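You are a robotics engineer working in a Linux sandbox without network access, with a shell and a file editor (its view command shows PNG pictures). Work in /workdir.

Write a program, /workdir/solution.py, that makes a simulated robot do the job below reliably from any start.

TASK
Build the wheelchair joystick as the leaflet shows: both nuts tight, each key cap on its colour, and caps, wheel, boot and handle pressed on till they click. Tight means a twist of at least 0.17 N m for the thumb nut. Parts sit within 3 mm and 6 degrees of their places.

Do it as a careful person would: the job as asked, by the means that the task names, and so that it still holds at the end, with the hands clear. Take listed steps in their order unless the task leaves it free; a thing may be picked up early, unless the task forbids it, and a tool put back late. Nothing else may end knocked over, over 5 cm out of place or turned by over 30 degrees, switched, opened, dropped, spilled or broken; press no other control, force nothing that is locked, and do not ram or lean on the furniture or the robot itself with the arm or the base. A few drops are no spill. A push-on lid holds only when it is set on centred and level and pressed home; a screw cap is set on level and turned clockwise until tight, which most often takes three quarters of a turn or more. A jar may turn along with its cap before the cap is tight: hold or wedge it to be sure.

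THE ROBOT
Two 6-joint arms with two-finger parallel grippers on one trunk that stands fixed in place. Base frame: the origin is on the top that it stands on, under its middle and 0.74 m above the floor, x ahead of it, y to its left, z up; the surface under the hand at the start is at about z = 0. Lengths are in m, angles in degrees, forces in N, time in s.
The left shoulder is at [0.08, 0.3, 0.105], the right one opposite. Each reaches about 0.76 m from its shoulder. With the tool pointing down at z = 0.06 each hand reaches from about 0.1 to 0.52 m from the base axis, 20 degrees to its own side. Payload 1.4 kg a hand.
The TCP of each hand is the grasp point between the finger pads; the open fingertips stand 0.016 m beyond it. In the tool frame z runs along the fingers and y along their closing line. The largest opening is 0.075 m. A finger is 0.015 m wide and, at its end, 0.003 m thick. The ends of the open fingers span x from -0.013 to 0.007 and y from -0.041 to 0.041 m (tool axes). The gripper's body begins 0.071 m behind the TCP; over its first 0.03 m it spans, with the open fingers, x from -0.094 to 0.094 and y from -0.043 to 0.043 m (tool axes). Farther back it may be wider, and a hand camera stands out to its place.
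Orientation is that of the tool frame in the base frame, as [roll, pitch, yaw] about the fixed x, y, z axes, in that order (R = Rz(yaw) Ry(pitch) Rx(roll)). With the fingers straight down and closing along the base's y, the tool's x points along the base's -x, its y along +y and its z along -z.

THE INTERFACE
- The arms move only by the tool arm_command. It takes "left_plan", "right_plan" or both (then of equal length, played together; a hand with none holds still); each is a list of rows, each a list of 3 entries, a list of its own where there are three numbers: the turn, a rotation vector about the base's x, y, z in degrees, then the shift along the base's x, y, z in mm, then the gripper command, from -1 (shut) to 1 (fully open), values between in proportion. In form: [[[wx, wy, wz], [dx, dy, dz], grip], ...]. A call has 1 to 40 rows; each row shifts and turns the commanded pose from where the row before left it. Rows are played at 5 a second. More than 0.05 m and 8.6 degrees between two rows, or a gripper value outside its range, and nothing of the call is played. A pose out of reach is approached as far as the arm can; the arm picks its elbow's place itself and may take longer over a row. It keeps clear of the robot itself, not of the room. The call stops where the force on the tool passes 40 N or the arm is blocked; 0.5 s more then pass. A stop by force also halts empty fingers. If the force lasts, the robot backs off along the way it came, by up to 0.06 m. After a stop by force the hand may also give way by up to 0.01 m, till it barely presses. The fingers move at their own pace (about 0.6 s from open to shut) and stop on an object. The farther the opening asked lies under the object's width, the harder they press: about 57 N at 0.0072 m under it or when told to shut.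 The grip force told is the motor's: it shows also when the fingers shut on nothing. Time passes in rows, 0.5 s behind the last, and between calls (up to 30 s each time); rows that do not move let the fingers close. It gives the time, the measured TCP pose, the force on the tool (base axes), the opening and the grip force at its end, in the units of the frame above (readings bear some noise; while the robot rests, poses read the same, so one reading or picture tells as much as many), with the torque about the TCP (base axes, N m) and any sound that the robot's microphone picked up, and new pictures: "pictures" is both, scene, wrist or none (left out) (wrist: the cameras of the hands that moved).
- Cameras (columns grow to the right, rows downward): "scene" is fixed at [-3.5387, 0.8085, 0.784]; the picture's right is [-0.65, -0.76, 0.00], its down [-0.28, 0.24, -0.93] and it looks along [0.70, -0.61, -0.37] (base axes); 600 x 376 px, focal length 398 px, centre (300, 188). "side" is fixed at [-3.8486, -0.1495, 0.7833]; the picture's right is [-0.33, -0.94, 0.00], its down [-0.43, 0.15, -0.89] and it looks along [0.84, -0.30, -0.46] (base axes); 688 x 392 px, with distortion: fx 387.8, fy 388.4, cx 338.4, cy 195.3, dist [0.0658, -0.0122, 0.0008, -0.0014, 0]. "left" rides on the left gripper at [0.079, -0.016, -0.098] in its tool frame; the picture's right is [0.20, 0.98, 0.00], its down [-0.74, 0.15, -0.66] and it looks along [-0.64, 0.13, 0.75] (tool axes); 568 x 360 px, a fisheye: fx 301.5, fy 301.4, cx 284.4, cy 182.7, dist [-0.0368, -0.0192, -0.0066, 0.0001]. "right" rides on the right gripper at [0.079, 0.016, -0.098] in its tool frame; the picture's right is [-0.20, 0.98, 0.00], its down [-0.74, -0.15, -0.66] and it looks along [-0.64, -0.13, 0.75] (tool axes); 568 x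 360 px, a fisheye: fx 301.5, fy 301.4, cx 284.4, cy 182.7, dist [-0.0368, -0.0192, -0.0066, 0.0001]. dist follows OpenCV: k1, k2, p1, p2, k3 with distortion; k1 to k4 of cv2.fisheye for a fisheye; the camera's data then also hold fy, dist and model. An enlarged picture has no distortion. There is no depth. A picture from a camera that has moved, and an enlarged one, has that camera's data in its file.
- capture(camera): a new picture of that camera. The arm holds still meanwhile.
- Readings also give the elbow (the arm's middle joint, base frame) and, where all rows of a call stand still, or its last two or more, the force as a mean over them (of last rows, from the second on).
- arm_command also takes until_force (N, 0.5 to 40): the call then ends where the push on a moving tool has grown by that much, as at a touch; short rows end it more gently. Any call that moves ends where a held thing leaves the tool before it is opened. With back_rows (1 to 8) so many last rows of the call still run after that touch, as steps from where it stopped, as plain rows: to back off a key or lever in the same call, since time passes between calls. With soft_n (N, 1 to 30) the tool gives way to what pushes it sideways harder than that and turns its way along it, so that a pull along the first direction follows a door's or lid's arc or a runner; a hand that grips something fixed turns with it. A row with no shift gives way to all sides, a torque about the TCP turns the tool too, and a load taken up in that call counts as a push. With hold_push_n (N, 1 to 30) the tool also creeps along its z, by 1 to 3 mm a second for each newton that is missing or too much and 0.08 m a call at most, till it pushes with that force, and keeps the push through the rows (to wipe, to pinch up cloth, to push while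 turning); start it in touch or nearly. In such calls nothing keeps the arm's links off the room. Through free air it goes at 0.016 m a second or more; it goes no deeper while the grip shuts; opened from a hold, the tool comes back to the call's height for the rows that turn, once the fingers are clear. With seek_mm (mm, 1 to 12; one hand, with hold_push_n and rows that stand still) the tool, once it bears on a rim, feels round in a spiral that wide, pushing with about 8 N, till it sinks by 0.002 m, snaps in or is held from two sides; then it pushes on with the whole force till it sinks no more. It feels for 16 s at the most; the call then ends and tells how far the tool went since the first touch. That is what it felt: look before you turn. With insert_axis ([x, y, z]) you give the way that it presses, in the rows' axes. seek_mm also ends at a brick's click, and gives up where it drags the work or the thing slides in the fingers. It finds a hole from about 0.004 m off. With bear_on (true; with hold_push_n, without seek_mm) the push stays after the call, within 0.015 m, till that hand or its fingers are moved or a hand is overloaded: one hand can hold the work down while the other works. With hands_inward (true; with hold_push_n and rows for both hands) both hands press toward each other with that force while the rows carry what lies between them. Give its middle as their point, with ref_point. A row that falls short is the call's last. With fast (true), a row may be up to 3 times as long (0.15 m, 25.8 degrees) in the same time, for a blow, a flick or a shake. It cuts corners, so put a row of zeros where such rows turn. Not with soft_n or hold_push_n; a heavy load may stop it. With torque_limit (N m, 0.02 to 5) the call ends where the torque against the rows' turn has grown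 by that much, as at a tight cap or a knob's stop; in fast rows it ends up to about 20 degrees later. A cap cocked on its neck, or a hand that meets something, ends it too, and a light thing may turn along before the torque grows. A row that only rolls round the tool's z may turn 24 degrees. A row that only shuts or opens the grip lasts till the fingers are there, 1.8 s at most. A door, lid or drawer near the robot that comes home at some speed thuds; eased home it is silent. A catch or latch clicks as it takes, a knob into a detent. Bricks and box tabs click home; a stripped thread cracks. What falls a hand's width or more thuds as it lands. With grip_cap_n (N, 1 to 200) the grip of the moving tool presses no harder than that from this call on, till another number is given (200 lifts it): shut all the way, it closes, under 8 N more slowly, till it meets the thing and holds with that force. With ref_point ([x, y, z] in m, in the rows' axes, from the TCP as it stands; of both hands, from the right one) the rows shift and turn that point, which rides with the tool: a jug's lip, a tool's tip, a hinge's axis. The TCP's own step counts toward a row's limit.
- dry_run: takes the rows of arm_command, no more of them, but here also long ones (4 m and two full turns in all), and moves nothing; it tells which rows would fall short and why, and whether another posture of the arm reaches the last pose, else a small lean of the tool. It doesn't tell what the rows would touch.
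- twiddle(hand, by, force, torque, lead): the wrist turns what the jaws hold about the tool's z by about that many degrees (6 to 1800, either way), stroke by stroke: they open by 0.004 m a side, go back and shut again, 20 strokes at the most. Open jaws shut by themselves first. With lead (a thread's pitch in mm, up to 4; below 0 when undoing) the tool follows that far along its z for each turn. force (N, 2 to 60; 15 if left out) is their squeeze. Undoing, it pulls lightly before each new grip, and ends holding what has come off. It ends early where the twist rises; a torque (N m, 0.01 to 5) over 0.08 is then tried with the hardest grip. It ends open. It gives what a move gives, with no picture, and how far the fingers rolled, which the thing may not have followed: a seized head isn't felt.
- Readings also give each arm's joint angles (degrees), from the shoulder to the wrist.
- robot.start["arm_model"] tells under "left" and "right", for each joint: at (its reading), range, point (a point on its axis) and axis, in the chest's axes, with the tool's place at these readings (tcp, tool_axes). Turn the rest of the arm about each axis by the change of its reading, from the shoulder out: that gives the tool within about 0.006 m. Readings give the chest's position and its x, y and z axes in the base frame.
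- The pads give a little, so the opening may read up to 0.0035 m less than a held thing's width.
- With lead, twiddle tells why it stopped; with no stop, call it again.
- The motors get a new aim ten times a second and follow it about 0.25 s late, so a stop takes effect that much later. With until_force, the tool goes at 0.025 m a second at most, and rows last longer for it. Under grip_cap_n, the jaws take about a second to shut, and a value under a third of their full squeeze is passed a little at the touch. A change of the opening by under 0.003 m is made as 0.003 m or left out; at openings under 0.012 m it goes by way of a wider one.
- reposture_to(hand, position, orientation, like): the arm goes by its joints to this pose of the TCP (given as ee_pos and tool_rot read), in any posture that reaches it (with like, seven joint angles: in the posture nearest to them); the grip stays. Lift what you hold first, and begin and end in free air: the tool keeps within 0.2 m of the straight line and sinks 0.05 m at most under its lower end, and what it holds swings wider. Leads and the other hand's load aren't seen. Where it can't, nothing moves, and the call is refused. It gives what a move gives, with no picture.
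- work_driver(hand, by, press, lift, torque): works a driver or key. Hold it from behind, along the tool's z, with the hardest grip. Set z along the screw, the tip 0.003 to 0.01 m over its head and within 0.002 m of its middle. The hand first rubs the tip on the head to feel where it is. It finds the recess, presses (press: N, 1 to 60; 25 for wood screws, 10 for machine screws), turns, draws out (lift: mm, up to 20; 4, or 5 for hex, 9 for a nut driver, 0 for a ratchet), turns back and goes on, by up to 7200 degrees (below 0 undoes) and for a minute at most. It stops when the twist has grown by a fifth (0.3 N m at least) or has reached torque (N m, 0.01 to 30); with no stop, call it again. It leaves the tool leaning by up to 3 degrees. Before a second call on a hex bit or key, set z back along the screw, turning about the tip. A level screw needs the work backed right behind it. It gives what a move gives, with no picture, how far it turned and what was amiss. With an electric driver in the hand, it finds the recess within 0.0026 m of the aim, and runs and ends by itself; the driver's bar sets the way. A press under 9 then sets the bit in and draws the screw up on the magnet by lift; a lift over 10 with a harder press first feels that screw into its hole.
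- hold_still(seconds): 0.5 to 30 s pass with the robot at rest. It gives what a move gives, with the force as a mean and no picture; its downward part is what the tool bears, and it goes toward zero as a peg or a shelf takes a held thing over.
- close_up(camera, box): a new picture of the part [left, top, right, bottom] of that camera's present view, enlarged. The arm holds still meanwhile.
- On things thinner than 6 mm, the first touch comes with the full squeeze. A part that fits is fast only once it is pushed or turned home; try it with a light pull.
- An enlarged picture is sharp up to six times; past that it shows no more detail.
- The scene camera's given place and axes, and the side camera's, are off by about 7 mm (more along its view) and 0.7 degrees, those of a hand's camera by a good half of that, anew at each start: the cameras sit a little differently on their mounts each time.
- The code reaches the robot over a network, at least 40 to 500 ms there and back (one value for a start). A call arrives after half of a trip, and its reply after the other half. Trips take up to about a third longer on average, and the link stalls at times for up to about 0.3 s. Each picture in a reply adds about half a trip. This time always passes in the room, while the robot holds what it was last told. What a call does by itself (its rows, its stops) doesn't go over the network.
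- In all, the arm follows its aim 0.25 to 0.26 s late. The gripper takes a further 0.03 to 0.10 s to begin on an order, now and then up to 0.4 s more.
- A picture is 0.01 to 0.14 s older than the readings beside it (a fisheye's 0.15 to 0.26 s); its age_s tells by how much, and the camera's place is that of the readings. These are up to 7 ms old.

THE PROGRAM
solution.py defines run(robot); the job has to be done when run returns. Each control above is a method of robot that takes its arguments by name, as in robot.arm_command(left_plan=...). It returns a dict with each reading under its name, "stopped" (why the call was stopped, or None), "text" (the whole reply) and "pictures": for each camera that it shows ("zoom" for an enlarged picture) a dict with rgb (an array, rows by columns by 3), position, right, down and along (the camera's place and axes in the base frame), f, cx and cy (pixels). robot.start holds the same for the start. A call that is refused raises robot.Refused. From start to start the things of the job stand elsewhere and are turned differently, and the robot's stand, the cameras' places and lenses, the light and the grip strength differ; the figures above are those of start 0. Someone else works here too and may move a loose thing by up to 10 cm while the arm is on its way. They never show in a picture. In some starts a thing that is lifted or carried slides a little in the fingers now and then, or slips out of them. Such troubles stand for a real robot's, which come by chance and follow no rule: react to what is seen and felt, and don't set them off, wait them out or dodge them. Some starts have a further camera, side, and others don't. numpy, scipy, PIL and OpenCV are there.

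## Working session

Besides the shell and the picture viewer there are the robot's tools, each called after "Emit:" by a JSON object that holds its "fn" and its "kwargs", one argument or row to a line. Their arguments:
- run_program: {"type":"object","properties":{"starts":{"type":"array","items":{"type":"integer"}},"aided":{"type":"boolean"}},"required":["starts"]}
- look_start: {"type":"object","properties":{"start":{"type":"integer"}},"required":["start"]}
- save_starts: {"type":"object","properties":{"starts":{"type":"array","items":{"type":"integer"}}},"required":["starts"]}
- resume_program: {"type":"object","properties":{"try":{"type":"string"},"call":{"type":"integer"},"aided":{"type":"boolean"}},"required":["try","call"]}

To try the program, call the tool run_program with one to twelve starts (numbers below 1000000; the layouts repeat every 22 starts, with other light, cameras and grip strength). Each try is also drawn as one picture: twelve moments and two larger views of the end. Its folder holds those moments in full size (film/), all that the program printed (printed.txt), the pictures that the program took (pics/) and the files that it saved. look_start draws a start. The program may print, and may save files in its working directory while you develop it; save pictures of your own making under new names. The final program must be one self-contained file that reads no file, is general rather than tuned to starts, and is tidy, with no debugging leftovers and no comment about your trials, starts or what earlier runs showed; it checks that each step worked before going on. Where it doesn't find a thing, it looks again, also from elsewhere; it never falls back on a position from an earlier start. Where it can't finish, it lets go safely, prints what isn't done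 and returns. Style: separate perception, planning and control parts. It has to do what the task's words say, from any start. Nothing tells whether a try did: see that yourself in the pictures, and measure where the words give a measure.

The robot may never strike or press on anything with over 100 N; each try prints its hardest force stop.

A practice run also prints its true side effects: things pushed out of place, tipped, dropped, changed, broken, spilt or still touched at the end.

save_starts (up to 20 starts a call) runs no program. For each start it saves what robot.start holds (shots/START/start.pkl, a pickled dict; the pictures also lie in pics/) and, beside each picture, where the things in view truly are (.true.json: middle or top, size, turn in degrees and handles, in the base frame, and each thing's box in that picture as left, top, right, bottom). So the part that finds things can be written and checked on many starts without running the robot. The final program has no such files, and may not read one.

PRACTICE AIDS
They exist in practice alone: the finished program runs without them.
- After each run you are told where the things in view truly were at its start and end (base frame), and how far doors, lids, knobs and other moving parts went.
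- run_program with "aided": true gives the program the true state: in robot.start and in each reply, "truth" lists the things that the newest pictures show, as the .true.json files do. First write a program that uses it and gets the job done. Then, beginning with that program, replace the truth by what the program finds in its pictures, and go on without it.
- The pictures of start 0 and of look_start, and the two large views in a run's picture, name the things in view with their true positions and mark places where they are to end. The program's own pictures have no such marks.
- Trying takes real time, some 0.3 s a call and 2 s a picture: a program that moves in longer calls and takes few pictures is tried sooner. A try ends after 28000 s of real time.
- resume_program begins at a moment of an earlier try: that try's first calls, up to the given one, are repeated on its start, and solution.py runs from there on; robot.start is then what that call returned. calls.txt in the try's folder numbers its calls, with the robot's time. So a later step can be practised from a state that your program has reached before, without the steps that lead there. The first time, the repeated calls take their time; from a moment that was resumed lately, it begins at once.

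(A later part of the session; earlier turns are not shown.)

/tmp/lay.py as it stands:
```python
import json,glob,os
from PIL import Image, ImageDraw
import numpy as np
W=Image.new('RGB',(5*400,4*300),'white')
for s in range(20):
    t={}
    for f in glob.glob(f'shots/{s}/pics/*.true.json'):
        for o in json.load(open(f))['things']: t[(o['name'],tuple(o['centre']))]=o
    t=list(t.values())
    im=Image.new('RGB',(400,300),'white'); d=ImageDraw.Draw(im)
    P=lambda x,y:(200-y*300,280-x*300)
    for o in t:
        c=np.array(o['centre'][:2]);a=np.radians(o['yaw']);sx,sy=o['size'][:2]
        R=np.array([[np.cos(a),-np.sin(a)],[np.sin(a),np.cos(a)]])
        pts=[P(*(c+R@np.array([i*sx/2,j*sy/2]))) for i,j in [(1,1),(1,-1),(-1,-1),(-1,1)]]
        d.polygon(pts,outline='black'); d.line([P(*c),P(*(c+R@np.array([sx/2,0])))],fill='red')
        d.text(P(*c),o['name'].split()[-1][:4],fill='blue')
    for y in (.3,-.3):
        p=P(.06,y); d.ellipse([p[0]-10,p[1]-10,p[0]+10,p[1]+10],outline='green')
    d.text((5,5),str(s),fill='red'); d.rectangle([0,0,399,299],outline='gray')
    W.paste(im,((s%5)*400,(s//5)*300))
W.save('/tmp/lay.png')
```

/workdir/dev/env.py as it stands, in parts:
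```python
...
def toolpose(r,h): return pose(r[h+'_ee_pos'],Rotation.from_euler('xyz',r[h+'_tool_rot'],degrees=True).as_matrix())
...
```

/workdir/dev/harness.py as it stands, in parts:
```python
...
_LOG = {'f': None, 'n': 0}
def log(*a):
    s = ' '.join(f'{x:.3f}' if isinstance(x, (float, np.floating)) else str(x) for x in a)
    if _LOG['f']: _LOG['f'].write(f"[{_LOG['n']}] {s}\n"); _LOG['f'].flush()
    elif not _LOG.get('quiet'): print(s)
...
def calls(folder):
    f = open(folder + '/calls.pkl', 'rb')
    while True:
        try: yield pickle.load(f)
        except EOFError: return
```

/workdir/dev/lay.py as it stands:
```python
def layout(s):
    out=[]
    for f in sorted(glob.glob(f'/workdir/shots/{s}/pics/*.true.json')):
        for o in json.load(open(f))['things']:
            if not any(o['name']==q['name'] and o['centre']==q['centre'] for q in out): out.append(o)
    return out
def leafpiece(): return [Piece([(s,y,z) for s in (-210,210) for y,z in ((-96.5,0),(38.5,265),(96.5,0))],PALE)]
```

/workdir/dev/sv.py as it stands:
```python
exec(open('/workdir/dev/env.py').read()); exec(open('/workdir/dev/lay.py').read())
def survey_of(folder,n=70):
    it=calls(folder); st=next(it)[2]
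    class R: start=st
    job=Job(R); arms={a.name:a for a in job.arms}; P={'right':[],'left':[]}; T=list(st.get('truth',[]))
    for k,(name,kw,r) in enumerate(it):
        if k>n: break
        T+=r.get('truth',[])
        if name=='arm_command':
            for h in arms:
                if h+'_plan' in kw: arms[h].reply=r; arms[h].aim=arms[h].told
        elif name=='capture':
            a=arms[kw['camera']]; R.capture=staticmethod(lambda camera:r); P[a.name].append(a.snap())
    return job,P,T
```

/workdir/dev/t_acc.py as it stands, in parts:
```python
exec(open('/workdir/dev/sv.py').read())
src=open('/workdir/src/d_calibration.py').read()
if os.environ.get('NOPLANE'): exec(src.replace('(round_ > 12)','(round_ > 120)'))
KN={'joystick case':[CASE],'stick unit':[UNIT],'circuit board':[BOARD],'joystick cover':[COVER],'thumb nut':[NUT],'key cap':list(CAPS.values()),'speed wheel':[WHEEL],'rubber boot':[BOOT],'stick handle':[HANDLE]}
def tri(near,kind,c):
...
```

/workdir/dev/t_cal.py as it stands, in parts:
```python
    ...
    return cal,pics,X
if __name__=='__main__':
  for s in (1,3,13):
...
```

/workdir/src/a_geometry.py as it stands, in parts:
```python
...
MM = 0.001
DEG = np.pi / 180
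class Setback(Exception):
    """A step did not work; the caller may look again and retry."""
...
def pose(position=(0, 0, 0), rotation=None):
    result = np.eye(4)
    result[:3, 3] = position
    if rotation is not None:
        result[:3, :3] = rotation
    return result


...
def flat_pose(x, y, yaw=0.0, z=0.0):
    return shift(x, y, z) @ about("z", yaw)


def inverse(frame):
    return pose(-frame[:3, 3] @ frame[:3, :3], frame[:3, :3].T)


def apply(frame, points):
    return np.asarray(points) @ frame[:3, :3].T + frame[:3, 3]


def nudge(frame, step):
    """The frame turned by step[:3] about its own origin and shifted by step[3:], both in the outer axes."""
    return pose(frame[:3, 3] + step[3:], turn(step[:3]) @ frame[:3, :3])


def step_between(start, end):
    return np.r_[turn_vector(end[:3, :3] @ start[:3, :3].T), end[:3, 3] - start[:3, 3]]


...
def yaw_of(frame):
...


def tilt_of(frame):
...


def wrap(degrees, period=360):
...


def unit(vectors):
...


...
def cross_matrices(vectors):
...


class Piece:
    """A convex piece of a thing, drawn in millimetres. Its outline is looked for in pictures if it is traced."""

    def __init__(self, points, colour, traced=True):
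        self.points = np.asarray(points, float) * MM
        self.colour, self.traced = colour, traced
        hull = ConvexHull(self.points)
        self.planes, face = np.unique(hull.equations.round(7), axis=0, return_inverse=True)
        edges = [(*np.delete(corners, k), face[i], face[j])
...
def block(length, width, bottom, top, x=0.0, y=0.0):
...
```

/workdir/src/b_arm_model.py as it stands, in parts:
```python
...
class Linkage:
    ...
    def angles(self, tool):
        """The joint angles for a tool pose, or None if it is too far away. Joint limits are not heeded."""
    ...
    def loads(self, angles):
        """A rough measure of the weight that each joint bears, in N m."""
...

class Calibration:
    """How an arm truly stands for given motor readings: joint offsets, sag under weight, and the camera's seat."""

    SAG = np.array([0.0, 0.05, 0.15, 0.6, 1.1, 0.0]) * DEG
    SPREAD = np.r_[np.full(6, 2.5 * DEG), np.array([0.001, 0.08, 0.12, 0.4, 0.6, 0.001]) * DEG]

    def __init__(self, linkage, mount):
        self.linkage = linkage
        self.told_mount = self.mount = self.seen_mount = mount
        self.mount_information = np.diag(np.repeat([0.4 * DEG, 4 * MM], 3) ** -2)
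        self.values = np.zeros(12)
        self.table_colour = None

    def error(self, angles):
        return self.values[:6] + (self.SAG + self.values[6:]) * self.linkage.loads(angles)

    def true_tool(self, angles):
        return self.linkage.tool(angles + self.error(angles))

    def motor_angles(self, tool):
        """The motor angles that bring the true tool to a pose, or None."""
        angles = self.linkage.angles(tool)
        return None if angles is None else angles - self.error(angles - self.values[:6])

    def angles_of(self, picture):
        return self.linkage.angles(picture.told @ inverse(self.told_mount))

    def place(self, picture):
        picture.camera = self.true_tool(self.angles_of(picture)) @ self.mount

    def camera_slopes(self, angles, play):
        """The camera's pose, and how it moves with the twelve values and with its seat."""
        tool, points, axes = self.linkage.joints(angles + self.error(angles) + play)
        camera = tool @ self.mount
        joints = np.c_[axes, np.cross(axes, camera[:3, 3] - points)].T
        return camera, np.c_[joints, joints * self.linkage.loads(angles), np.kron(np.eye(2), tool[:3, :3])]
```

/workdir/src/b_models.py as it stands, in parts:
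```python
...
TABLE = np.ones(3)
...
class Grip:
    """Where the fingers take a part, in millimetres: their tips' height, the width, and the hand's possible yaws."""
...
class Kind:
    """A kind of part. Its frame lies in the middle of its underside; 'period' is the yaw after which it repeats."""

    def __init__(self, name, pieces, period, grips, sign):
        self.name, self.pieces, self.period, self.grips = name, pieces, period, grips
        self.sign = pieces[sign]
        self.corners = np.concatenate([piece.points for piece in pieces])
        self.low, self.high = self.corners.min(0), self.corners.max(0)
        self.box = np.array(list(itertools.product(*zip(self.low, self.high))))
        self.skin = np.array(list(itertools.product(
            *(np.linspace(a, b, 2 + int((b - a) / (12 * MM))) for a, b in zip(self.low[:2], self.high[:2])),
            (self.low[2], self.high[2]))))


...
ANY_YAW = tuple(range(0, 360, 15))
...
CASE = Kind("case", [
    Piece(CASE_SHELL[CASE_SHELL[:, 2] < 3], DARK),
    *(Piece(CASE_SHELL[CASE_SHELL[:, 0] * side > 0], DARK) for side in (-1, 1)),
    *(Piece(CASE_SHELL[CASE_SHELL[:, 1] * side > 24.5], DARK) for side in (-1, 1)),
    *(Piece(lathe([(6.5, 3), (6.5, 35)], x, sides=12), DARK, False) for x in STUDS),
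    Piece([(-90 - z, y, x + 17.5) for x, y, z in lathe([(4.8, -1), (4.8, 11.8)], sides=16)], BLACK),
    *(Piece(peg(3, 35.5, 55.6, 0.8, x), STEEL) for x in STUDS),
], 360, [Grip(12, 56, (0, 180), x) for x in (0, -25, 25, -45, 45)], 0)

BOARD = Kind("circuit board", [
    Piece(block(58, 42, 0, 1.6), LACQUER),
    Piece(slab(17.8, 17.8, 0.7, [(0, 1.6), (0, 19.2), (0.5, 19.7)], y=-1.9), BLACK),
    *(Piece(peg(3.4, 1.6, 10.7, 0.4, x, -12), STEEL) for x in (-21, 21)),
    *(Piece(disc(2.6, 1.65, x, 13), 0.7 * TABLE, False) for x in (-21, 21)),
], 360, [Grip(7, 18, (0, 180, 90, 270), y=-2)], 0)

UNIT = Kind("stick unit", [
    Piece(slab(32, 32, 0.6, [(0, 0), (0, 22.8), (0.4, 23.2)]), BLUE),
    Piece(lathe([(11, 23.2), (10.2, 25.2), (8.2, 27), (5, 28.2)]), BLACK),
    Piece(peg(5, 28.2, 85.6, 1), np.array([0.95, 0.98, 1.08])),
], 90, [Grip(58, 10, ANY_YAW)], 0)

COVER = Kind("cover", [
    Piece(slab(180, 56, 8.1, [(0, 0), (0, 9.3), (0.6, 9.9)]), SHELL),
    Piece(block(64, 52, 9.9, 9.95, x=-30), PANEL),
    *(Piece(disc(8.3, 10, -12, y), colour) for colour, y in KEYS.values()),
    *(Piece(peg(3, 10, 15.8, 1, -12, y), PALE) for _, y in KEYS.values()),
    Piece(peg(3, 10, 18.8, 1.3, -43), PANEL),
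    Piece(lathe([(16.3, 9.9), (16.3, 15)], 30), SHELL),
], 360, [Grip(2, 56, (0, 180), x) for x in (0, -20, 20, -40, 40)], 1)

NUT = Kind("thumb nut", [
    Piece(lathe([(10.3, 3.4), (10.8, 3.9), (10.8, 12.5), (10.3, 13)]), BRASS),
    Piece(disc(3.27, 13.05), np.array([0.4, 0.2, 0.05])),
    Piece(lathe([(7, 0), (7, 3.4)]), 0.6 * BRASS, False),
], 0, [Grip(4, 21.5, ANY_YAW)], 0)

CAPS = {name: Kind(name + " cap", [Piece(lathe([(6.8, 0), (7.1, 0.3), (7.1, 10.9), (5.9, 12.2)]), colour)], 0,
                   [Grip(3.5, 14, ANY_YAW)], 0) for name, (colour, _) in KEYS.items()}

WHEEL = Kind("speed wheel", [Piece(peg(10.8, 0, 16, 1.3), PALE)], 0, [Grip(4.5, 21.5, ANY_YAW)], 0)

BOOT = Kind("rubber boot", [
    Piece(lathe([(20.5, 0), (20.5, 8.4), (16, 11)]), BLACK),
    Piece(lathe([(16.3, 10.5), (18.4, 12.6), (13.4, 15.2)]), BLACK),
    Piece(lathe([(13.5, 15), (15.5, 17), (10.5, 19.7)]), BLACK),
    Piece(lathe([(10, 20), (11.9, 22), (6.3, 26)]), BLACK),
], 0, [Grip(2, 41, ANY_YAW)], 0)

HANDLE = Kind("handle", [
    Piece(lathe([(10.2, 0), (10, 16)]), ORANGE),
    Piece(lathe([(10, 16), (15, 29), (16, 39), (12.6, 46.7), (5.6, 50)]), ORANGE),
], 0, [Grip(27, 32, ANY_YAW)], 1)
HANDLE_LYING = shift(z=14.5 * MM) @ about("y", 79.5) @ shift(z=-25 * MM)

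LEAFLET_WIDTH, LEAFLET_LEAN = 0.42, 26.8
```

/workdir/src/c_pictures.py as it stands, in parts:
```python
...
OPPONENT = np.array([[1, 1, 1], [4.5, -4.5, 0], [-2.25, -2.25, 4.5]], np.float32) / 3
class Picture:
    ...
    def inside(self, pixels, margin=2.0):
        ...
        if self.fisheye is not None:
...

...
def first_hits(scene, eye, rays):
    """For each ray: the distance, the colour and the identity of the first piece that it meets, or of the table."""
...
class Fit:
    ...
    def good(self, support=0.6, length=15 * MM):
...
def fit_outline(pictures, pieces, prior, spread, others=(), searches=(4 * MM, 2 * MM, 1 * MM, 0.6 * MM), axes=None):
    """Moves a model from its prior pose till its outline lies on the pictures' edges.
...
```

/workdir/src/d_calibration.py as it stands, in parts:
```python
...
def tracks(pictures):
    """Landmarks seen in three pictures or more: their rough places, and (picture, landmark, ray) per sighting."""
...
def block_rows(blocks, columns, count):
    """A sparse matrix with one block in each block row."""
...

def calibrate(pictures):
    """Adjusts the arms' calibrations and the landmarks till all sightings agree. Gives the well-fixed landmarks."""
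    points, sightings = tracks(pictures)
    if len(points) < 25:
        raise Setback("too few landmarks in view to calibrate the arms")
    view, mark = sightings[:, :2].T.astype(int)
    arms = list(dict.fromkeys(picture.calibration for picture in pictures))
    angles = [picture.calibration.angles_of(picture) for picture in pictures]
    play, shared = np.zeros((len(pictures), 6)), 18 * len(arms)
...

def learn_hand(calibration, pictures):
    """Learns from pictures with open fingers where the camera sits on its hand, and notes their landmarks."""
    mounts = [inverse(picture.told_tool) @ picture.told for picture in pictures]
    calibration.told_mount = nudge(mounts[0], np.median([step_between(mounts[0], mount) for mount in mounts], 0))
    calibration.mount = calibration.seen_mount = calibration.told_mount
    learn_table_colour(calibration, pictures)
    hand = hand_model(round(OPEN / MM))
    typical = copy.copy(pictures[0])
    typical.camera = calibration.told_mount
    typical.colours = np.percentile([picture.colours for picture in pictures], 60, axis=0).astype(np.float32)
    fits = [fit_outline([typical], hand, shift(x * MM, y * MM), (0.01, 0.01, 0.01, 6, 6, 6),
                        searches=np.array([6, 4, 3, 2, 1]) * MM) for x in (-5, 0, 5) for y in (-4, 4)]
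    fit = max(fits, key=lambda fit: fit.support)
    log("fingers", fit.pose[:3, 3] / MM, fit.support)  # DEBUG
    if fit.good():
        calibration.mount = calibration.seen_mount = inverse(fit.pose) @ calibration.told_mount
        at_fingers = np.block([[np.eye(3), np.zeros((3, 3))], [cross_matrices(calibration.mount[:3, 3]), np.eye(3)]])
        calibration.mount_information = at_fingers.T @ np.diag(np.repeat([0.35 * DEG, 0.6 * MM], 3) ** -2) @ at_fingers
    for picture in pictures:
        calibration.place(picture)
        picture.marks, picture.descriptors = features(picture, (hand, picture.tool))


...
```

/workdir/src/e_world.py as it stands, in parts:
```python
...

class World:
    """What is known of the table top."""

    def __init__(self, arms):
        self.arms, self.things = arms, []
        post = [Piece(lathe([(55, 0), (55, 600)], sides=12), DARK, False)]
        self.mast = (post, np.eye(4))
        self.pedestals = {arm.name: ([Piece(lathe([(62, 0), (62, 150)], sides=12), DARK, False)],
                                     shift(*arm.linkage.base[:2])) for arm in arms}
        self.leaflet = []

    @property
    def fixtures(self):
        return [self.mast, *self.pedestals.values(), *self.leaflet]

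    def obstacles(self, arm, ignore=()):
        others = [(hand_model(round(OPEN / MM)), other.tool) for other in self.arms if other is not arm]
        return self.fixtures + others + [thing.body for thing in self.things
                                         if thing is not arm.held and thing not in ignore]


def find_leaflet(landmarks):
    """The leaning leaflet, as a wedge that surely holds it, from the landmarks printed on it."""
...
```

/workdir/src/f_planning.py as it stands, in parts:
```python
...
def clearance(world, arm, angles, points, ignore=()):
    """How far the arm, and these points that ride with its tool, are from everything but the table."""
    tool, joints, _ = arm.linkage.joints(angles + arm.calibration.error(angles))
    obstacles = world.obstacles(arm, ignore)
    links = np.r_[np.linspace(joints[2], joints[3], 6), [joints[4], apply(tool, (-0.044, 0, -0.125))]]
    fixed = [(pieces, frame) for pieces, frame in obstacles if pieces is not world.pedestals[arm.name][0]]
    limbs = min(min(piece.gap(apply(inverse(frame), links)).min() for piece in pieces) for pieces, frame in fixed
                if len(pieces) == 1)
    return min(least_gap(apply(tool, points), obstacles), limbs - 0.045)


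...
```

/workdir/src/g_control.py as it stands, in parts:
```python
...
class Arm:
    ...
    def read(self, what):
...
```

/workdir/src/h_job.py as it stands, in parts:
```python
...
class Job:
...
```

```bash
cd /workdir; cat > /tmp/t.py <<'E'
exec(open('/workdir/dev/sv.py').read())
for folder in ('runs/009_start4','runs/009_start6'):
    it=calls(folder); st=next(it)[2]
    class R: start=st
    job=Job(R)
    m=st['arm_model']['right']; print({k:np.array(v).round(4).tolist() for k,v in m.items() if k in('point','axis','tcp','at')}, st['chest axes'])
    for a in job.arms:
        D=[]
        for name,kw,r in calls(folder):
            if name=='arm_command' and a.name+'_plan' in kw:
                q=np.array(r[a.name+'_joint angles'])[[0,1,3,4,5,6]]; q[4]-=90
                mine=a.linkage.angles(toolpose(r,a.name))/DEG
                D.append(np.r_[abs(mine[0])-abs(q[0]),mine[1:]-q[1:]])
        print(a.name,np.mean(D,0),np.std(D,0))
    print([r['chest axes'] for n,k,r in calls(folder) if 'chest axes' in r][-1])
    print([r['text'] for n,k,r in calls(folder)][-1][:1500])
E
python3 /tmp/t.py
```

```text
{'at': [0.35, 26.37, 0.0, 73.64, 81.65, 89.84, 0.37], 'point': [[0.06, -0.3, -0.0409], [0.08, -0.2999, 0.0], [0.08, -0.2999, 0.0], [0.1973, -0.2991, 0.2366], [0.449, -0.2976, 0.2531], [0.4863, -0.2974, 0.1779], [0.4458, -0.2975, 0.1438]], 'axis': [[0.0, 0.0, 1.0], [-0.0061, 1.0, 0.0], [0.0, 0.0, 0.0], [-0.0061, 1.0, 0.0], [-0.0061, 1.0, 0.0], [-0.9996, -0.0061, 0.0289], [-0.0289, 0.0026, -0.9996]], 'tcp': [0.398, -0.2972, 0.0141]} [[1.0, 0.0, 0.0], [0.0, 1.0, 0.0], [0.0, 0.0, 1.0]]
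right [-0.03  0.03 -0.05  0.02 -0.17 -0.02] [ 0.07  0.05  0.05  0.05 24.52  0.07]
left [ -0.04   0.03  -0.05  -0.01  -0.01 -13.77] [ 0.06  0.05  0.05  0.04  0.05 76.22]
[[1.0, 0.0, 0.0], [0.0, 1.0, 0.0], [0.0, 0.0, 1.0]]
clock: 142.8
left_ee_pos: [0.1963, 0.3601, 0.1564]
left_tool_rot: [-177.6, 10.4, -150.6]
left_force: [0.5, 0.2, 0.0]
left_mean force: [0.61, -0.19, 0.86]
left_wrist_torque: [-0.01, 0.0, 0.02]
left_width: 0.0749
left_grasp_force: 0.0
left_joint angles: [-26.8, -26.3, 0.0, 116.6, 79.2, 88.1, 2.6]
left_elbow: [-0.0271, 0.2559, 0.3419]
right_ee_pos: [0.2089, -0.3679, 0.1652]
right_tool_rot: [179.3, 14.1, 156.6]
right_force: [0.1, -0.4, 0.5]
right_mean force: [0.13, -0.43, 0.34]
right_wrist_torque: [-0.01, -0.01, 0.02]
right_width: 0.0749
right_grasp_force: 0.1
right_joint angles: [-25.1, -26.0, 0.0, 114.4, 77.4, 88.9, -1.7]
right_elbow: [-0.0261, -0.2589, 0.3419]
left joints allow a turn about the tool's z of: [140.0, -130.0]
chest position: [-0.0001, 0.0001, 0.1049]
chest axes: [[1.0, 0.0, 0.0], [0.0, 1.0, 0.0], [0.0, 0.0, 1.0]]
head pan, tilt: [-25.8, 52.3]
{'at': [0.36, 26.32, 0.0, 73.34, 81.92, 89.96, 0.33], 'point': [[0.06, -0.3, -0.0409], [0.08, -0.2998, 0.0], [0.08, -0.2998, 0.0], [0.197, -0.2991, 0.2367], [0.4486, -0.2975, 0.2548], [0.4861, -0.2973, 0.1797], [0.4456, -0.2975, 0.1455]], 'axis': [[0.0, 0.0, 1.0], [-0.0063, 1.0, 0.0], [0.0, 0.0, 0.0], [-0.0063, 1.0, 0.0], [-0.0063, 1.0, 0.0], [-0.9996, -0.0063, 0.0274], [-0.0274, 0.0005, -0.9996]], 'tcp': [0.3981, -0.2975, 0.0157]} [[1.0, 0.0, 0.0], [0.0, 1.0, 0.0], [0.0, 0.0, 1.0]]
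right [-0.01 -0.    0.01  0.01 -0.74  0.01] [ 0.04  0.05  0.04  0.04 24.51  0.06]
left [  0.01   0.02  -0.02   0.01  -0.02 -22.11] [ 0.06  0.03  0.04  0.05  0.03 57.47]
[[1.0, 0.0, 0.0], [0.0, 1.0, 0.0], [0.0, 0.0, 1.0]]
clock: 147.7
left_ee_pos: [0.2038, 0.3566, 0.1645]
left_tool_rot: [-175.7, 11.7, -151.8]
left_force: [0.3, -0.2, 0.4]
left_mean force: [0.86, -0.18, 1.0]
left_wrist_torque: [-0.03, 0.03, -0.02]
left_width: 0.075
left_grasp_force: 0.1
left_joint angles: [-26.3, -26.0, 0.0, 114.6, 79.5, 86.1, 1.8]
left_elbow: [-0.0261, 0.2579, 0.3419]
right_ee_pos: [0.1968, -0.3739, 0.1639]
right_tool_rot: [-177.0, 12.2, 154.6]
right_force: [-0.2, 0.6, -0.5]
right_mean force: [0.22, 0.15, 0.01]
right_wrist_torque: [0.0, 0.0, 0.0]
right_width: 0.075
right_grasp_force: 0.1
right_joint angles: [-25.2, -26.0, 0.0, 114.7, 79.1, 93.0, 0.2]
right_elbow: [-0.0269, -0.2589, 0.3422]
left joints allow a turn about the tool's z of: [130.0, -130.0]
chest position: [-0.0, -0.0001, 0.105]
chest axes: [[1.0, 0.0, 0.0], [0.0, 1.0, 0.0], [0.0, 0.0, 1.0]]
```

```bash
cd /workdir; python3 - <<'E'
import re
p='src/b_arm_model.py'; s=open(p).read()
i=s.index('class Calibration:')
s=s[:i]+'''class Calibration:
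    """How an arm truly stands for given motor readings: joint offsets, sag, the lean of its foot, the camera's seat."""

    SAG = np.array([0.0, 0.05, 0.15, 0.6, 1.1, 0.0]) * DEG
    SPREAD = np.r_[np.full(6, 2.5 * DEG), np.array([0.001, 0.08, 0.12, 0.4, 0.6, 0.001]) * DEG,
                   np.repeat([0.3 * DEG, 1.5 * MM], 3)]
    SHARED_SPREAD = np.r_[np.zeros(12), 1.5 * DEG, 1.5 * DEG, 0, 0, 0, 5 * MM]

    def __init__(self, linkage, mount):
        self.linkage = linkage
        self.told_mount = self.mount = self.seen_mount = mount
        self.mount_information = np.diag(np.repeat([0.4 * DEG, 4 * MM], 3) ** -2)
        self.values, self.foot = np.zeros(18), np.eye(4)
        self.table_colour = None

    def adjust(self, step):
        self.values, self.mount = self.values + step[:18], nudge(self.mount, step[18:])
        self.foot = nudge(np.eye(4), self.values[12:])

    def error(self, angles):
        return self.values[:6] + (self.SAG + self.values[6:12]) * self.linkage.loads(angles)

    def true_tool(self, angles):
        return self.foot @ self.linkage.tool(angles + self.error(angles))

    def motor_angles(self, tool):
        """The motor angles that bring the true tool to a pose, or None."""
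        angles = self.linkage.angles(inverse(self.foot) @ tool)
        return None if angles is None else angles - self.error(angles - self.values[:6])

    def angles_of(self, picture):
        return self.linkage.angles(picture.told @ inverse(self.told_mount))

    def place(self, picture):
        picture.camera = self.true_tool(self.angles_of(picture)) @ self.mount

    def camera_slopes(self, angles, play):
        """The camera's pose, and how it moves with the values and with its seat."""
        tool, points, axes = self.linkage.joints(angles + self.error(angles) + play)
        camera = tool @ self.mount
        joints = np.c_[axes, np.cross(axes, camera[:3, 3] - points)].T
        return self.foot @ camera, np.c_[joints, joints * self.linkage.loads(angles), carried(camera[:3, 3]),
                                         np.kron(np.eye(2), tool[:3, :3])]


'''
open(p,'w').write(s)
p='src/a_geometry.py'; s=open(p).read()
s=s.replace('''class Piece:''','''def carried(offset):
    """Turns a step of a frame into the step of another that rides with it at an offset."""
    return np.block([[np.eye(3), np.zeros((3, 3))], [-cross_matrices(np.asarray(offset)), np.eye(3)]])


class Piece:''')
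open(p,'w').write(s)
p='src/d_calibration.py'; s=open(p).read()
i=s.index('def calibrate(pictures):'); j=s.index('def learn_hand')
s=s[:i]+'''def calibrate(pictures, anchors=()):
    """Adjusts the arms' calibrations and the landmarks till all sightings agree. Gives the well-fixed landmarks.

    Anchors are further landmarks whose height is known: each a point and its (picture, ray) sightings.
    """
    points, sightings = tracks(pictures)
    if len(points) < 25:
        raise Setback("too few landmarks in view to calibrate the arms")
    free = len(points)
    for point, rays in anchors:
        sightings = np.r_[sightings, [(view, len(points), *ray) for view, ray in rays]]
        points = np.r_[points, [point]]
    heights, anchored = points[:, 2].copy(), (np.arange(len(points)) >= free) / (0.2 * MM) ** 2
    view, mark = sightings[:, :2].T.astype(int)
    arms = list(dict.fromkeys(picture.calibration for picture in pictures))
    angles = [picture.calibration.angles_of(picture) for picture in pictures]
    play, shared = np.zeros((len(pictures), 6)), 24 * len(arms)
    spread = block_diag(*(block_diag(np.diag(arm.SPREAD ** 2), np.linalg.inv(arm.mount_information)) for arm in arms))
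    spread += np.kron(np.ones((len(arms), len(arms))), np.diag(np.r_[Calibration.SHARED_SPREAD, np.zeros(6)] ** 2))
    stiffness = block_diag(np.linalg.inv(spread), np.eye(play.size) / (0.1 * DEG) ** 2)
    for round_ in range(20):
        slopes = np.zeros((len(pictures), 6, len(stiffness)))
        for k, picture in enumerate(pictures):
            picture.camera, own = picture.calibration.camera_slopes(angles[k], play[k])
            first = 24 * arms.index(picture.calibration)
            slopes[k, :, first:first + 24], slopes[k, :, shared + 6 * k:shared + 6 * k + 6] = own, own[:, :6]
        slopes = slopes.reshape(play.size, -1)
        cameras = np.array([picture.camera for picture in pictures])[view]
        rays = np.einsum("nij,nj->ni", cameras[:, :3, :3], sightings[:, 2:])
        offsets = points[mark] - cameras[:, :3, 3]
        errors = np.linalg.norm(unit(offsets) - rays, axis=1)
        weights = np.where(mark < free, 1 / 0.0015, 1 / 0.0008)
        weights = weights / np.sqrt(1 + (errors / max(0.0023, 0.1 * 0.6 ** round_)) ** 2)
        across = np.eye(3) - unit(offsets)[:, :, None] * unit(offsets)[:, None]
        across /= np.linalg.norm(offsets, axis=1)[:, None, None]
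        by_view = block_rows(np.concatenate([cross_matrices(rays), -across], 2) * weights[:, None, None], view,
                             len(pictures))
        by_point = block_rows(across * weights[:, None, None], mark, len(points))
        residual = ((unit(offsets) - rays) * weights[:, None]).ravel()
        firmness = np.tile(10 * np.eye(3), (len(points), 1, 1))
        np.add.at(firmness, mark, across @ across * weights[:, None, None] ** 2)
        blur = np.sqrt(np.trace(np.linalg.inv(firmness), axis1=1, axis2=2))
        firmness[:, 2, 2] += anchored
        point_pull = by_point.T @ residual + np.outer(anchored * (points[:, 2] - heights), (0, 0, 1)).ravel()
        give = block_rows(np.linalg.inv(firmness), np.arange(len(points)), len(points))
        coupling = by_view.T @ by_point
        information = slopes.T @ (by_view.T @ by_view - coupling @ give @ coupling.T).toarray() @ slopes + stiffness
        state = np.r_[np.ravel([np.r_[arm.values, step_between(arm.seen_mount, arm.mount)] for arm in arms]),
                      play.ravel()]
        pull = slopes.T @ (by_view.T @ residual - coupling @ (give @ point_pull)) + stiffness @ state
        step = -np.linalg.solve(information, pull)
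        points = points - (give @ (point_pull + coupling.T @ (slopes @ step))).reshape(-1, 3)
        play += step[shared:].reshape(-1, 6)
        for arm, own in zip(arms, step[:shared].reshape(-1, 24)):
            arm.adjust(own)
    calibrate.debug = (np.linalg.inv(information), errors[mark >= free], play)  # DEBUG
    return points[(blur < 12 * MM) & (np.bincount(mark, errors < 0.004) >= 3)]


'''+s[j:]
s=s.replace('''        at_fingers = np.block([[np.eye(3), np.zeros((3, 3))], [cross_matrices(calibration.mount[:3, 3]), np.eye(3)]])
''','''        at_fingers = carried(-calibration.mount[:3, 3])
''')
open(p,'w').write(s)
p='src/f_planning.py'; s=open(p).read()
s=s.replace('''    tool, joints, _ = arm.linkage.joints(angles + arm.calibration.error(angles))
''','''    tool, joints, _ = arm.linkage.joints(angles + arm.calibration.error(angles))
    tool, joints = arm.calibration.foot @ tool, apply(arm.calibration.foot, joints)
''')
open(p,'w').write(s)
E
python3 - <<'E'
exec(open('/workdir/dev/env.py').read())
print(cross_matrices(np.array([1.,2,3]))@np.array([0,1.,0]), np.cross([1,2,3],[0,1,0]))
E
cat > src/e_finding.py <<'E'
# ======================================================================================================================
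# Perception: finding the parts
# ======================================================================================================================

CELL = 2.5 * MM
WORK_AREA = np.array([(-0.12, -0.86), (0.76, 0.62)])


class Thing:
    def __init__(self, kind, frame):
        self.kind, self.pose = kind, frame
        self.built = False

    @property
    def body(self):
        return self.kind.pieces, self.pose

    @property
    def middle(self):
        return apply(self.pose, (self.kind.low + self.kind.high) / 2)

    @property
    def lying(self):
        return tilt_of(self.pose) > 30

    def covers(self, points, margin=0.0):
        """Which points lie in the thing's box, widened by a margin."""
        local = apply(inverse(self.pose), points)
        return np.all((local > self.kind.low - margin) & (local < self.kind.high + margin), axis=-1)


class Chart:
    """The table as a set of pictures shows it, drawn from above on a grid."""

    def __init__(self, pictures, blinds, area=WORK_AREA):
        self.pictures, self.low = pictures, area[0]
        self.places = np.stack(np.meshgrid(*(np.arange(a, b, CELL) for a, b in area.T), indexing="ij"), axis=-1)
        self.clear = [self.clear_view(picture, blinds) for picture in pictures]
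        self.levels = {}

    @staticmethod
    def clear_view(picture, blinds):
        """A coarse mask of the pixels that show neither the hand nor one of the blinds."""
        grid = np.mgrid[2:picture.size[0]:4, 2:picture.size[1]:4].T
        pixels = grid.reshape(-1, 2)
        depth = first_hits([picture.hand, *blinds], picture.camera[:3, 3], picture.rays(pixels))[0]
        mask = (np.isinf(depth) & picture.inside(pixels, 0)).reshape(grid.shape[:2]).astype(np.uint8)
        return cv2.erode(mask, np.ones((3, 3))) > 0

    def samples(self, height):
        """For each picture: the cells that it shows at a height, their colours, and how much they count."""
        places = np.c_[self.places.reshape(-1, 2), np.full(self.places[..., 0].size, height)]
        for picture, clear in zip(self.pictures, self.clear):
            eye = picture.camera[:3, 3]
            squares = np.sum((places - eye) ** 2, axis=1)
            cells = np.flatnonzero(squares < (2.3 * (eye[2] - height)) ** 2)
            pixels = picture.pixels(places[cells])
            keep = picture.inside(pixels)
            cells, pixels = cells[keep], pixels[keep].round().astype(int)
            keep = clear[np.minimum(pixels[:, 1] // 4, len(clear) - 1), np.minimum(pixels[:, 0] // 4, len(clear.T) - 1)]
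            cells, pixels = cells[keep], pixels[keep]
            yield cells, picture.colours[pixels[:, 1], pixels[:, 0]], (0.06 / squares[cells]) ** 2

    def level(self, height):
        """Each cell's mean colour at a height; cells that no picture shows look like bare table."""
        if height not in self.levels:
            total, weight = np.zeros((self.places[..., 0].size, 3)), np.full((self.places[..., 0].size, 1), 1e-6)
            for cells, colours, weights in self.samples(height):
                total[cells] += (colours - OPPONENT @ TABLE) * weights[:, None]
                weight[cells, 0] += weights
            self.levels[height] = (total / weight).reshape(*self.places.shape[:2], 3).astype(np.float32)
        return self.levels[height]

    def bare(self):
        """Which cells were seen as bare table, and which were seen at all."""
        votes, views = np.zeros((2, self.places[..., 0].size))
        for cells, colours, _ in self.samples(0.0):
            votes[cells] += (colours[:, 0] > 0.6) & (np.abs(colours[:, 1:]).max(1) < 0.2)
            views[cells] += 1
        return (votes > 0.3 * views).reshape(self.places.shape[:2]), (views > 0).reshape(self.places.shape[:2])

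    def candidates(self, kind, rest, count):
        """The poses at which the chart looks most like a part that rests in this way, each with its likeness."""
        image = self.level(kind.level)
        energy = np.sum(image ** 2, axis=2)
        best, best_yaw = np.full(energy.shape, -9.0), np.zeros(energy.shape)
        colours, weights = top_view(kind, tilt_of(rest) > 30)
        period = 360 if tilt_of(rest) > 30 else kind.period
        for yaw in np.arange(0, max(period, 1), 5 if len(weights) > 60 else 15):
            spin = cv2.getRotationMatrix2D((len(weights) // 2,) * 2, float(yaw), 1)
            pattern, mask = (cv2.warpAffine(layer, spin, weights.shape) for layer in (colours, weights))
            shared = sum(cv2.filter2D(image[..., c], -1, pattern[..., c] * mask) for c in range(3))
            likeness = (2 * shared - cv2.filter2D(energy, -1, mask)) / np.sum(pattern ** 2 * mask[..., None])
            best_yaw[likeness > best] = yaw
            best = np.maximum(best, likeness)
        peaks = np.argwhere((best == cv2.dilate(best, np.ones((9, 9)))) & (best > 0.15))
        peaks = sorted(map(tuple, peaks), key=lambda peak: -best[peak])[:count]
        return [(flat_pose(*self.places[peak], best_yaw[peak]) @ rest, best[peak]) for peak in peaks]


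@functools.lru_cache(maxsize=None)
def top_view(kind, lying):
    """A part's colours from above as they differ from the table's, and weights for it and a rim round it."""
    frame = HANDLE_LYING if lying else np.eye(4)
    half = int(np.linalg.norm(apply(frame, kind.corners)[:, :2], axis=1).max() / CELL) + 4
    side = (np.arange(4 * (2 * half + 1)) - 1.5 - 4 * half) * CELL / 4
    places = np.stack(np.meshgrid(side, side, [0], indexing="ij"), axis=-1).reshape(-1, 3)
    pieces = [piece for piece in kind.pieces if lying or piece.points[:, 2].min() < kind.level + 8 * MM]
    eye = np.array([0, 0, 5.0])
    depth, colours, _ = first_hits([(pieces, frame)], eye, unit(places - eye))
    layers = np.c_[(colours - TABLE) @ OPPONENT.T, np.isfinite(depth)].astype(np.float32)
    layers = cv2.resize(layers.reshape(len(side), len(side), 4), (2 * half + 1,) * 2, interpolation=cv2.INTER_AREA)
    rim = cv2.dilate(layers[..., 3], cv2.getStructuringElement(cv2.MORPH_ELLIPSE, (7, 7)))
    return cv2.GaussianBlur(layers[..., :3], (0, 0), 0.8), np.maximum(layers[..., 3], 0.5 * rim)


def best_views(pictures, frame, kind, count):
    """The nearest pictures that show a part."""
    points = apply(frame, np.r_[kind.box * 0.6, [(kind.low + kind.high) / 2]])
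    rated = []
    for picture in pictures:
        eye = picture.camera[:3, 3]
        seen = picture.inside(picture.pixels(points), 6) & np.isinf(first_hits([picture.hand], eye, unit(points - eye))[0])
        if seen.mean() > 0.5 and np.linalg.norm(points[-1] - eye) < 0.6:
            rated.append((np.linalg.norm(points[-1] - eye) / seen.mean(), picture))
    return [picture for _, picture in sorted(rated, key=lambda entry: entry[0])[:count]]


def verify(pictures, kind, frame, others):
    """Fits a part near a rough pose, and turned end for end if that may be so."""
    views = best_views(pictures, frame, kind, 5)
    starts = [frame, nudge(frame, (0, 0, np.pi, 0, 0, 0))] if kind.period == 360 else [frame]
    fits = [fit_outline(views, kind.pieces, start, (0.5, 0.5, 8, 6, 6, 4), others, np.array([6, 4, 3, 2, 1.5]) * MM)
            for start in starts]
    return max(fits, key=lambda fit: fit.length)


def find(chart, kind, known, rests):
    """The best supported sighting of a part that is none of the known things, or None."""
    best = (0.0, None)
    for rest in rests:
        for frame, likeness in chart.candidates(kind, rest, 6):
            middle = Thing(kind, frame).middle * (1, 1, 0)
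            if likeness + 1 <= best[0] or any(thing.covers(middle + thing.middle * (0, 0, 1)) for thing in known):
                continue
            fit = verify(chart.pictures, kind, frame, [thing.body for thing in known])
            log("   candidate", kind.name, frame[:3, 3] / MM, likeness, fit.support, fit.length / MM, fit.pose[2, 3] / MM)  # DEBUG
            if fit.good(0.45) and likeness + fit.support > max(best[0], 1.0):
                best = likeness + fit.support, Thing(kind, fit.pose)
    return best[1]


def anchors_of(things, pictures):
    """Points of known height on the parts, with the ray to them in every picture that shows them well."""
    anchors = []
    for thing in (thing for thing in things if not thing.lying):
        kind, others = thing.kind, [other.body for other in things if other is not thing]
        ends = (-0.06, 0.06) if kind.high[0] > 0.06 else (0.0,)
        marks = np.array([(x, 0, kind.level) for x in ends])
        rays = [[] for _ in marks]
        for picture in best_views(pictures, thing.pose, kind, 12):
            fit = fit_outline([picture], kind.pieces, thing.pose, (0.2, 0.2, 0.3, 1.5, 1.5, 0.5), others,
                              np.array([2, 1.5, 1]) * MM)
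            for mark, own in zip(apply(fit.pose, marks), rays):
                if fit.good(0.7, 25 * MM) and picture.inside(picture.pixels(mark), 12)[0]:
                    own.append((pictures.index(picture), unit(apply(inverse(picture.camera), mark))))
        anchors += [((*mark[:2], kind.level), own) for mark, own in zip(apply(thing.pose, marks), rays) if len(own) > 1]
    return anchors


E
python3 - <<'E'
p='/workdir/src/e_world.py'; s=open(p).read()
s=s[s.index('class World:'):]
open(p,'w').write(s)
p='/workdir/src/b_models.py'; s=open(p).read()
s=s.replace('''    """A kind of part. Its frame lies in the middle of its underside; 'period' is the yaw after which it repeats."""

    def __init__(self, name, pieces, period, grips, sign):
        self.name, self.pieces, self.period, self.grips = name, pieces, period, grips
        self.sign = pieces[sign]
''','''    """A kind of part. Its frame lies in the middle of its underside.

    period is the yaw after which it repeats, and level the height in millimetres at which it is looked for.
    """

    def __init__(self, name, pieces, period, grips, level):
        self.name, self.pieces, self.period, self.grips, self.level = name, pieces, period, grips, level * MM
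''')
s=s.replace('for x in (0, -25, 25, -45, 45)], 0)','for x in (0, -25, 25, -45, 45)], 15)')
s=s.replace('y=-2)], 0)','y=-2)], 2)').replace('[Grip(58, 10, ANY_YAW)], 0)','[Grip(58, 10, ANY_YAW)], 15)')
s=s.replace('for x in (0, -20, 20, -40, 40)], 1)','for x in (0, -20, 20, -40, 40)], 9)').replace('[Grip(4, 21.5, ANY_YAW)], 0)','[Grip(4, 21.5, ANY_YAW)], 9)')
s=s.replace('[Grip(3.5, 14, ANY_YAW)], 0)','[Grip(3.5, 14, ANY_YAW)], 9)').replace('[Grip(4.5, 21.5, ANY_YAW)], 0)','[Grip(4.5, 21.5, ANY_YAW)], 9)')
s=s.replace('[Grip(2, 41, ANY_YAW)], 0)','[Grip(2, 41, ANY_YAW)], 9)').replace('[Grip(27, 32, ANY_YAW)], 1)','[Grip(27, 32, ANY_YAW)], 15)')
s=s.replace('''LEAFLET_WIDTH,''','''PARTS = [COVER, CASE, BOARD, UNIT, HANDLE, BOOT, NUT, NUT, WHEEL, *CAPS.values()]

LEAFLET_WIDTH,''')
open(p,'w').write(s)
E
cat > dev/t_find.py <<'E'
exec(open('/workdir/dev/sv.py').read())
KN={'joystick case':[CASE],'stick unit':[UNIT],'circuit board':[BOARD],'joystick cover':[COVER],'thumb nut':[NUT],'key cap':list(CAPS.values()),'speed wheel':[WHEEL],'rubber boot':[BOOT],'stick handle':[HANDLE]}
def compare(things,T):
    A=[];B=[]
    for th in things:
        c=[t for t in T if th.kind in KN.get(t['name'],())]
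        if not c: print('   ',th.kind.name,'no truth',th.pose[:3,3]/MM); continue
        t=min(c,key=lambda t:np.linalg.norm(np.array(t['centre'][:2])-th.pose[:2,3]))
        p=th.pose[:3,3] if not th.lying else (th.pose@inverse(HANDLE_LYING))[:3,3]
        d=(p-np.r_[t['centre'][:2],0])/MM
        print(f"    {th.kind.name:14s}",np.array(t['centre'][:2]),d,f"yaw {wrap(yaw_of(th.pose)-t['yaw'],th.kind.period or 1):.1f}",'BAD' if np.linalg.norm(d)>35 else '')
        if np.linalg.norm(d)<35 and not th.lying: A.append(np.r_[t['centre'][:2],0]);B.append(p)
    A,B=np.array(A),np.array(B); J=np.concatenate([np.c_[-cross_matrices(a),np.eye(3)] for a in A]); x=np.linalg.lstsq(J,(B-A).ravel(),rcond=None)[0]
    print('  rigid',x/U,'res',((B-A).ravel()-J@x).reshape(-1,3).std(0)/MM)
if __name__=='__main__':
  for folder in sys.argv[1:]:
    t0=time.time()
    job,P,T=survey_of(folder); pics=[]
    T+=layout(int(folder.split('start')[1])%22)
    for a in job.arms:
        if P[a.name]: learn_hand(a.calibration,P[a.name]); pics+=P[a.name]
    job.world.leaflet=find_leaflet(calibrate(pics)); t1=time.time()
    chart=Chart(pics,job.world.fixtures); things=[]
    _LOG['quiet']=not os.environ.get('V')
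    for kind in PARTS:
        th=find(chart,kind,things,[HANDLE_LYING if kind is HANDLE else np.eye(4)])
        if th: things.append(th)
        else: print('    MISSING',kind.name)
    t2=time.time()
    an=anchors_of(things,pics); before=[p.camera for p in pics]; calibrate(pics,an)
    for th in things:
        v=best_views(pics,th.pose,th.kind,1)[0]; start=v.camera@inverse(before[pics.index(v)])@th.pose
        f=fit_outline(best_views(pics,start,th.kind,6),th.kind.pieces,start,(.5,.5,5,3,3,3),[o.body for o in things if o is not th],np.array([3,2,1.5,1])*MM); th.pose=f.pose
    print(folder,'times',round(t1-t0),round(t2-t1),round(time.time()-t2),'anchors',len(an),sum(len(a[1]) for a in an),'err mrad',np.percentile(calibrate.debug[1],[50,90])*1e3,'foot',[a.calibration.values[12:]/U for a in job.arms])
    compare(things,T)
    im=np.clip((chart.level(0.009)@np.linalg.inv(OPPONENT).T+1)*150,0,255).astype('uint8')[::-1,::-1]; b,s=chart.bare()
    cv2.imwrite('/tmp/chart_%s.png'%folder.split('start')[1],np.r_[im,np.stack([b*255,b*255,s*155],-1)[::-1,::-1].astype('uint8')][...,::-1])
E
V=1 python3 dev/t_find.py runs/009_start4 2>&1 | cut -c1-220
```

```text
[-3.  0.  1.] [-3  0  1]
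fingers [ 8.72  0.55 -4.35] 0.770
fingers [-4.65 -2.57  0.87] 0.845
   candidate cover [390.    7.5   0. ] 0.880 0.918 2727.906 -2.720
   candidate case [ -92.5 -152.5    0. ] 0.904 0.270 354.599 9.486
   candidate case [-92.5 -37.5   0. ] 0.890 0.231 574.068 1.870
   candidate case [ 257.5 -197.5    0. ] 0.890 0.314 977.051 29.051
   candidate case [ 240.  -192.5    0. ] 0.889 0.745 2220.997 -2.622
   candidate case [ 242.5 -177.5    0. ] 0.889 0.847 2555.937 -3.279
   candidate case [615. 535.   0.] 0.886 0.089 169.307 8.100
   candidate circuit board [270. -25.   0.] 0.913 0.850 1114.273 -0.163
   candidate stick unit [ 167.5 -142.5    0. ] 0.676 0.730 893.096 1.173
   candidate stick unit [567.5 187.5   0. ] 0.608 0.084 111.556 0.506
   candidate stick unit [445. 570.   0.] 0.464 0.023 25.835 -0.005
   candidate stick unit [460.  617.5   0. ] 0.462 0.127 103.987 -3.281
   candidate stick unit [485.  577.5   0. ] 0.456 0.024 31.242 1.204
   candidate handle [ 141.24 -398.64    9.94] 0.921 0.947 518.470 10.375
   candidate rubber boot [ 350. -305.    0.] 0.918 0.898 557.654 -1.279
   candidate thumb nut [ 395. -215.    0.] 0.846 0.990 423.654 -3.204
   candidate thumb nut [ 225. -620.    0.] 0.840 0.642 280.043 0.622
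   candidate thumb nut [ 225. -620.    0.] 0.840 0.642 280.043 0.622
   candidate thumb nut [ 325.  -222.5    0. ] 0.759 0.188 80.156 -4.073
   candidate thumb nut [ 595. -525.    0.] 0.605 0.527 66.649 -1.204
   candidate thumb nut [ 585.  -572.5    0. ] 0.603 0.261 30.029 2.233
   candidate thumb nut [ 582.5 -525.     0. ] 0.599 0.531 127.311 2.799
   candidate speed wheel [ 412.5 -395.     0. ] 0.704 0.615 206.038 -4.677
   candidate speed wheel [ -90. -795.    0.] 0.621 0.000 0.000 0.000
   candidate speed wheel [ -90.  -777.5    0. ] 0.519 0.000 0.000 0.000
   candidate speed wheel [ -87.5 -740.     0. ] 0.511 0.225 43.642 3.332
   candidate speed wheel [ -87.5 -555.     0. ] 0.507 0.195 53.582 -0.114
   candidate speed wheel [ -85. -535.    0.] 0.500 0.101 27.361 3.566
   candidate green cap [ 195.  -482.5    0. ] 0.789 0.899 229.175 -0.759
   candidate yellow cap [ 327.5 -222.5    0. ] 0.870 0.986 260.641 -2.269
   candidate red cap [ 420.  -437.5    0. ] 0.718 1.000 265.956 -2.673
runs/009_start4 times 14 57 10 anchors 11 84 err mrad [0.62 1.15] foot [array([ 0.01, -0.7 ,  0.06,  0.1 ,  1.25, -3.24]), array([-0.2 , -0.71, -0.06, -0.1 , -1.25, -0.86])]
    cover          [0.4  0.01] [-7.62 -6.44 -0.14] yaw -1.7 
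    case           [ 0.26 -0.18] [-11.65  -3.84  -1.29] yaw -1.8 
    circuit board  [ 0.28 -0.02] [-8.42 -3.68  0.46] yaw -1.3 
    stick unit     [ 0.18 -0.14] [-10.75  -1.89   1.27] yaw -2.3 
    handle         [ 0.14 -0.4 ] [-17.5   -1.74   1.18] yaw -0.2 
    rubber boot    [ 0.37 -0.3 ] [-15.89  -6.33   0.97] yaw -0.4 
    thumb nut      [ 0.41 -0.21] [-13.52  -7.12  -0.01] yaw 0.2 
    thumb nut      [ 0.25 -0.62] [-22.18  -3.49  -0.15] yaw -0.3 
    speed wheel    [ 0.43 -0.39] [-16.19  -8.25  -1.1 ] yaw 0.4 
    green cap      [ 0.21 -0.48] [-19.09  -3.64   0.17] yaw 0.2 
    yellow cap     [ 0.34 -0.22] [-13.44  -5.93   0.31] yaw 0.0 
    red cap        [ 0.44 -0.43] [-19.89  -7.04  -0.46] yaw -0.3 
  rigid [ 0.06  0.18 -1.34 -8.13  2.32  1.28] res [0.74 0.52 0.67]
```

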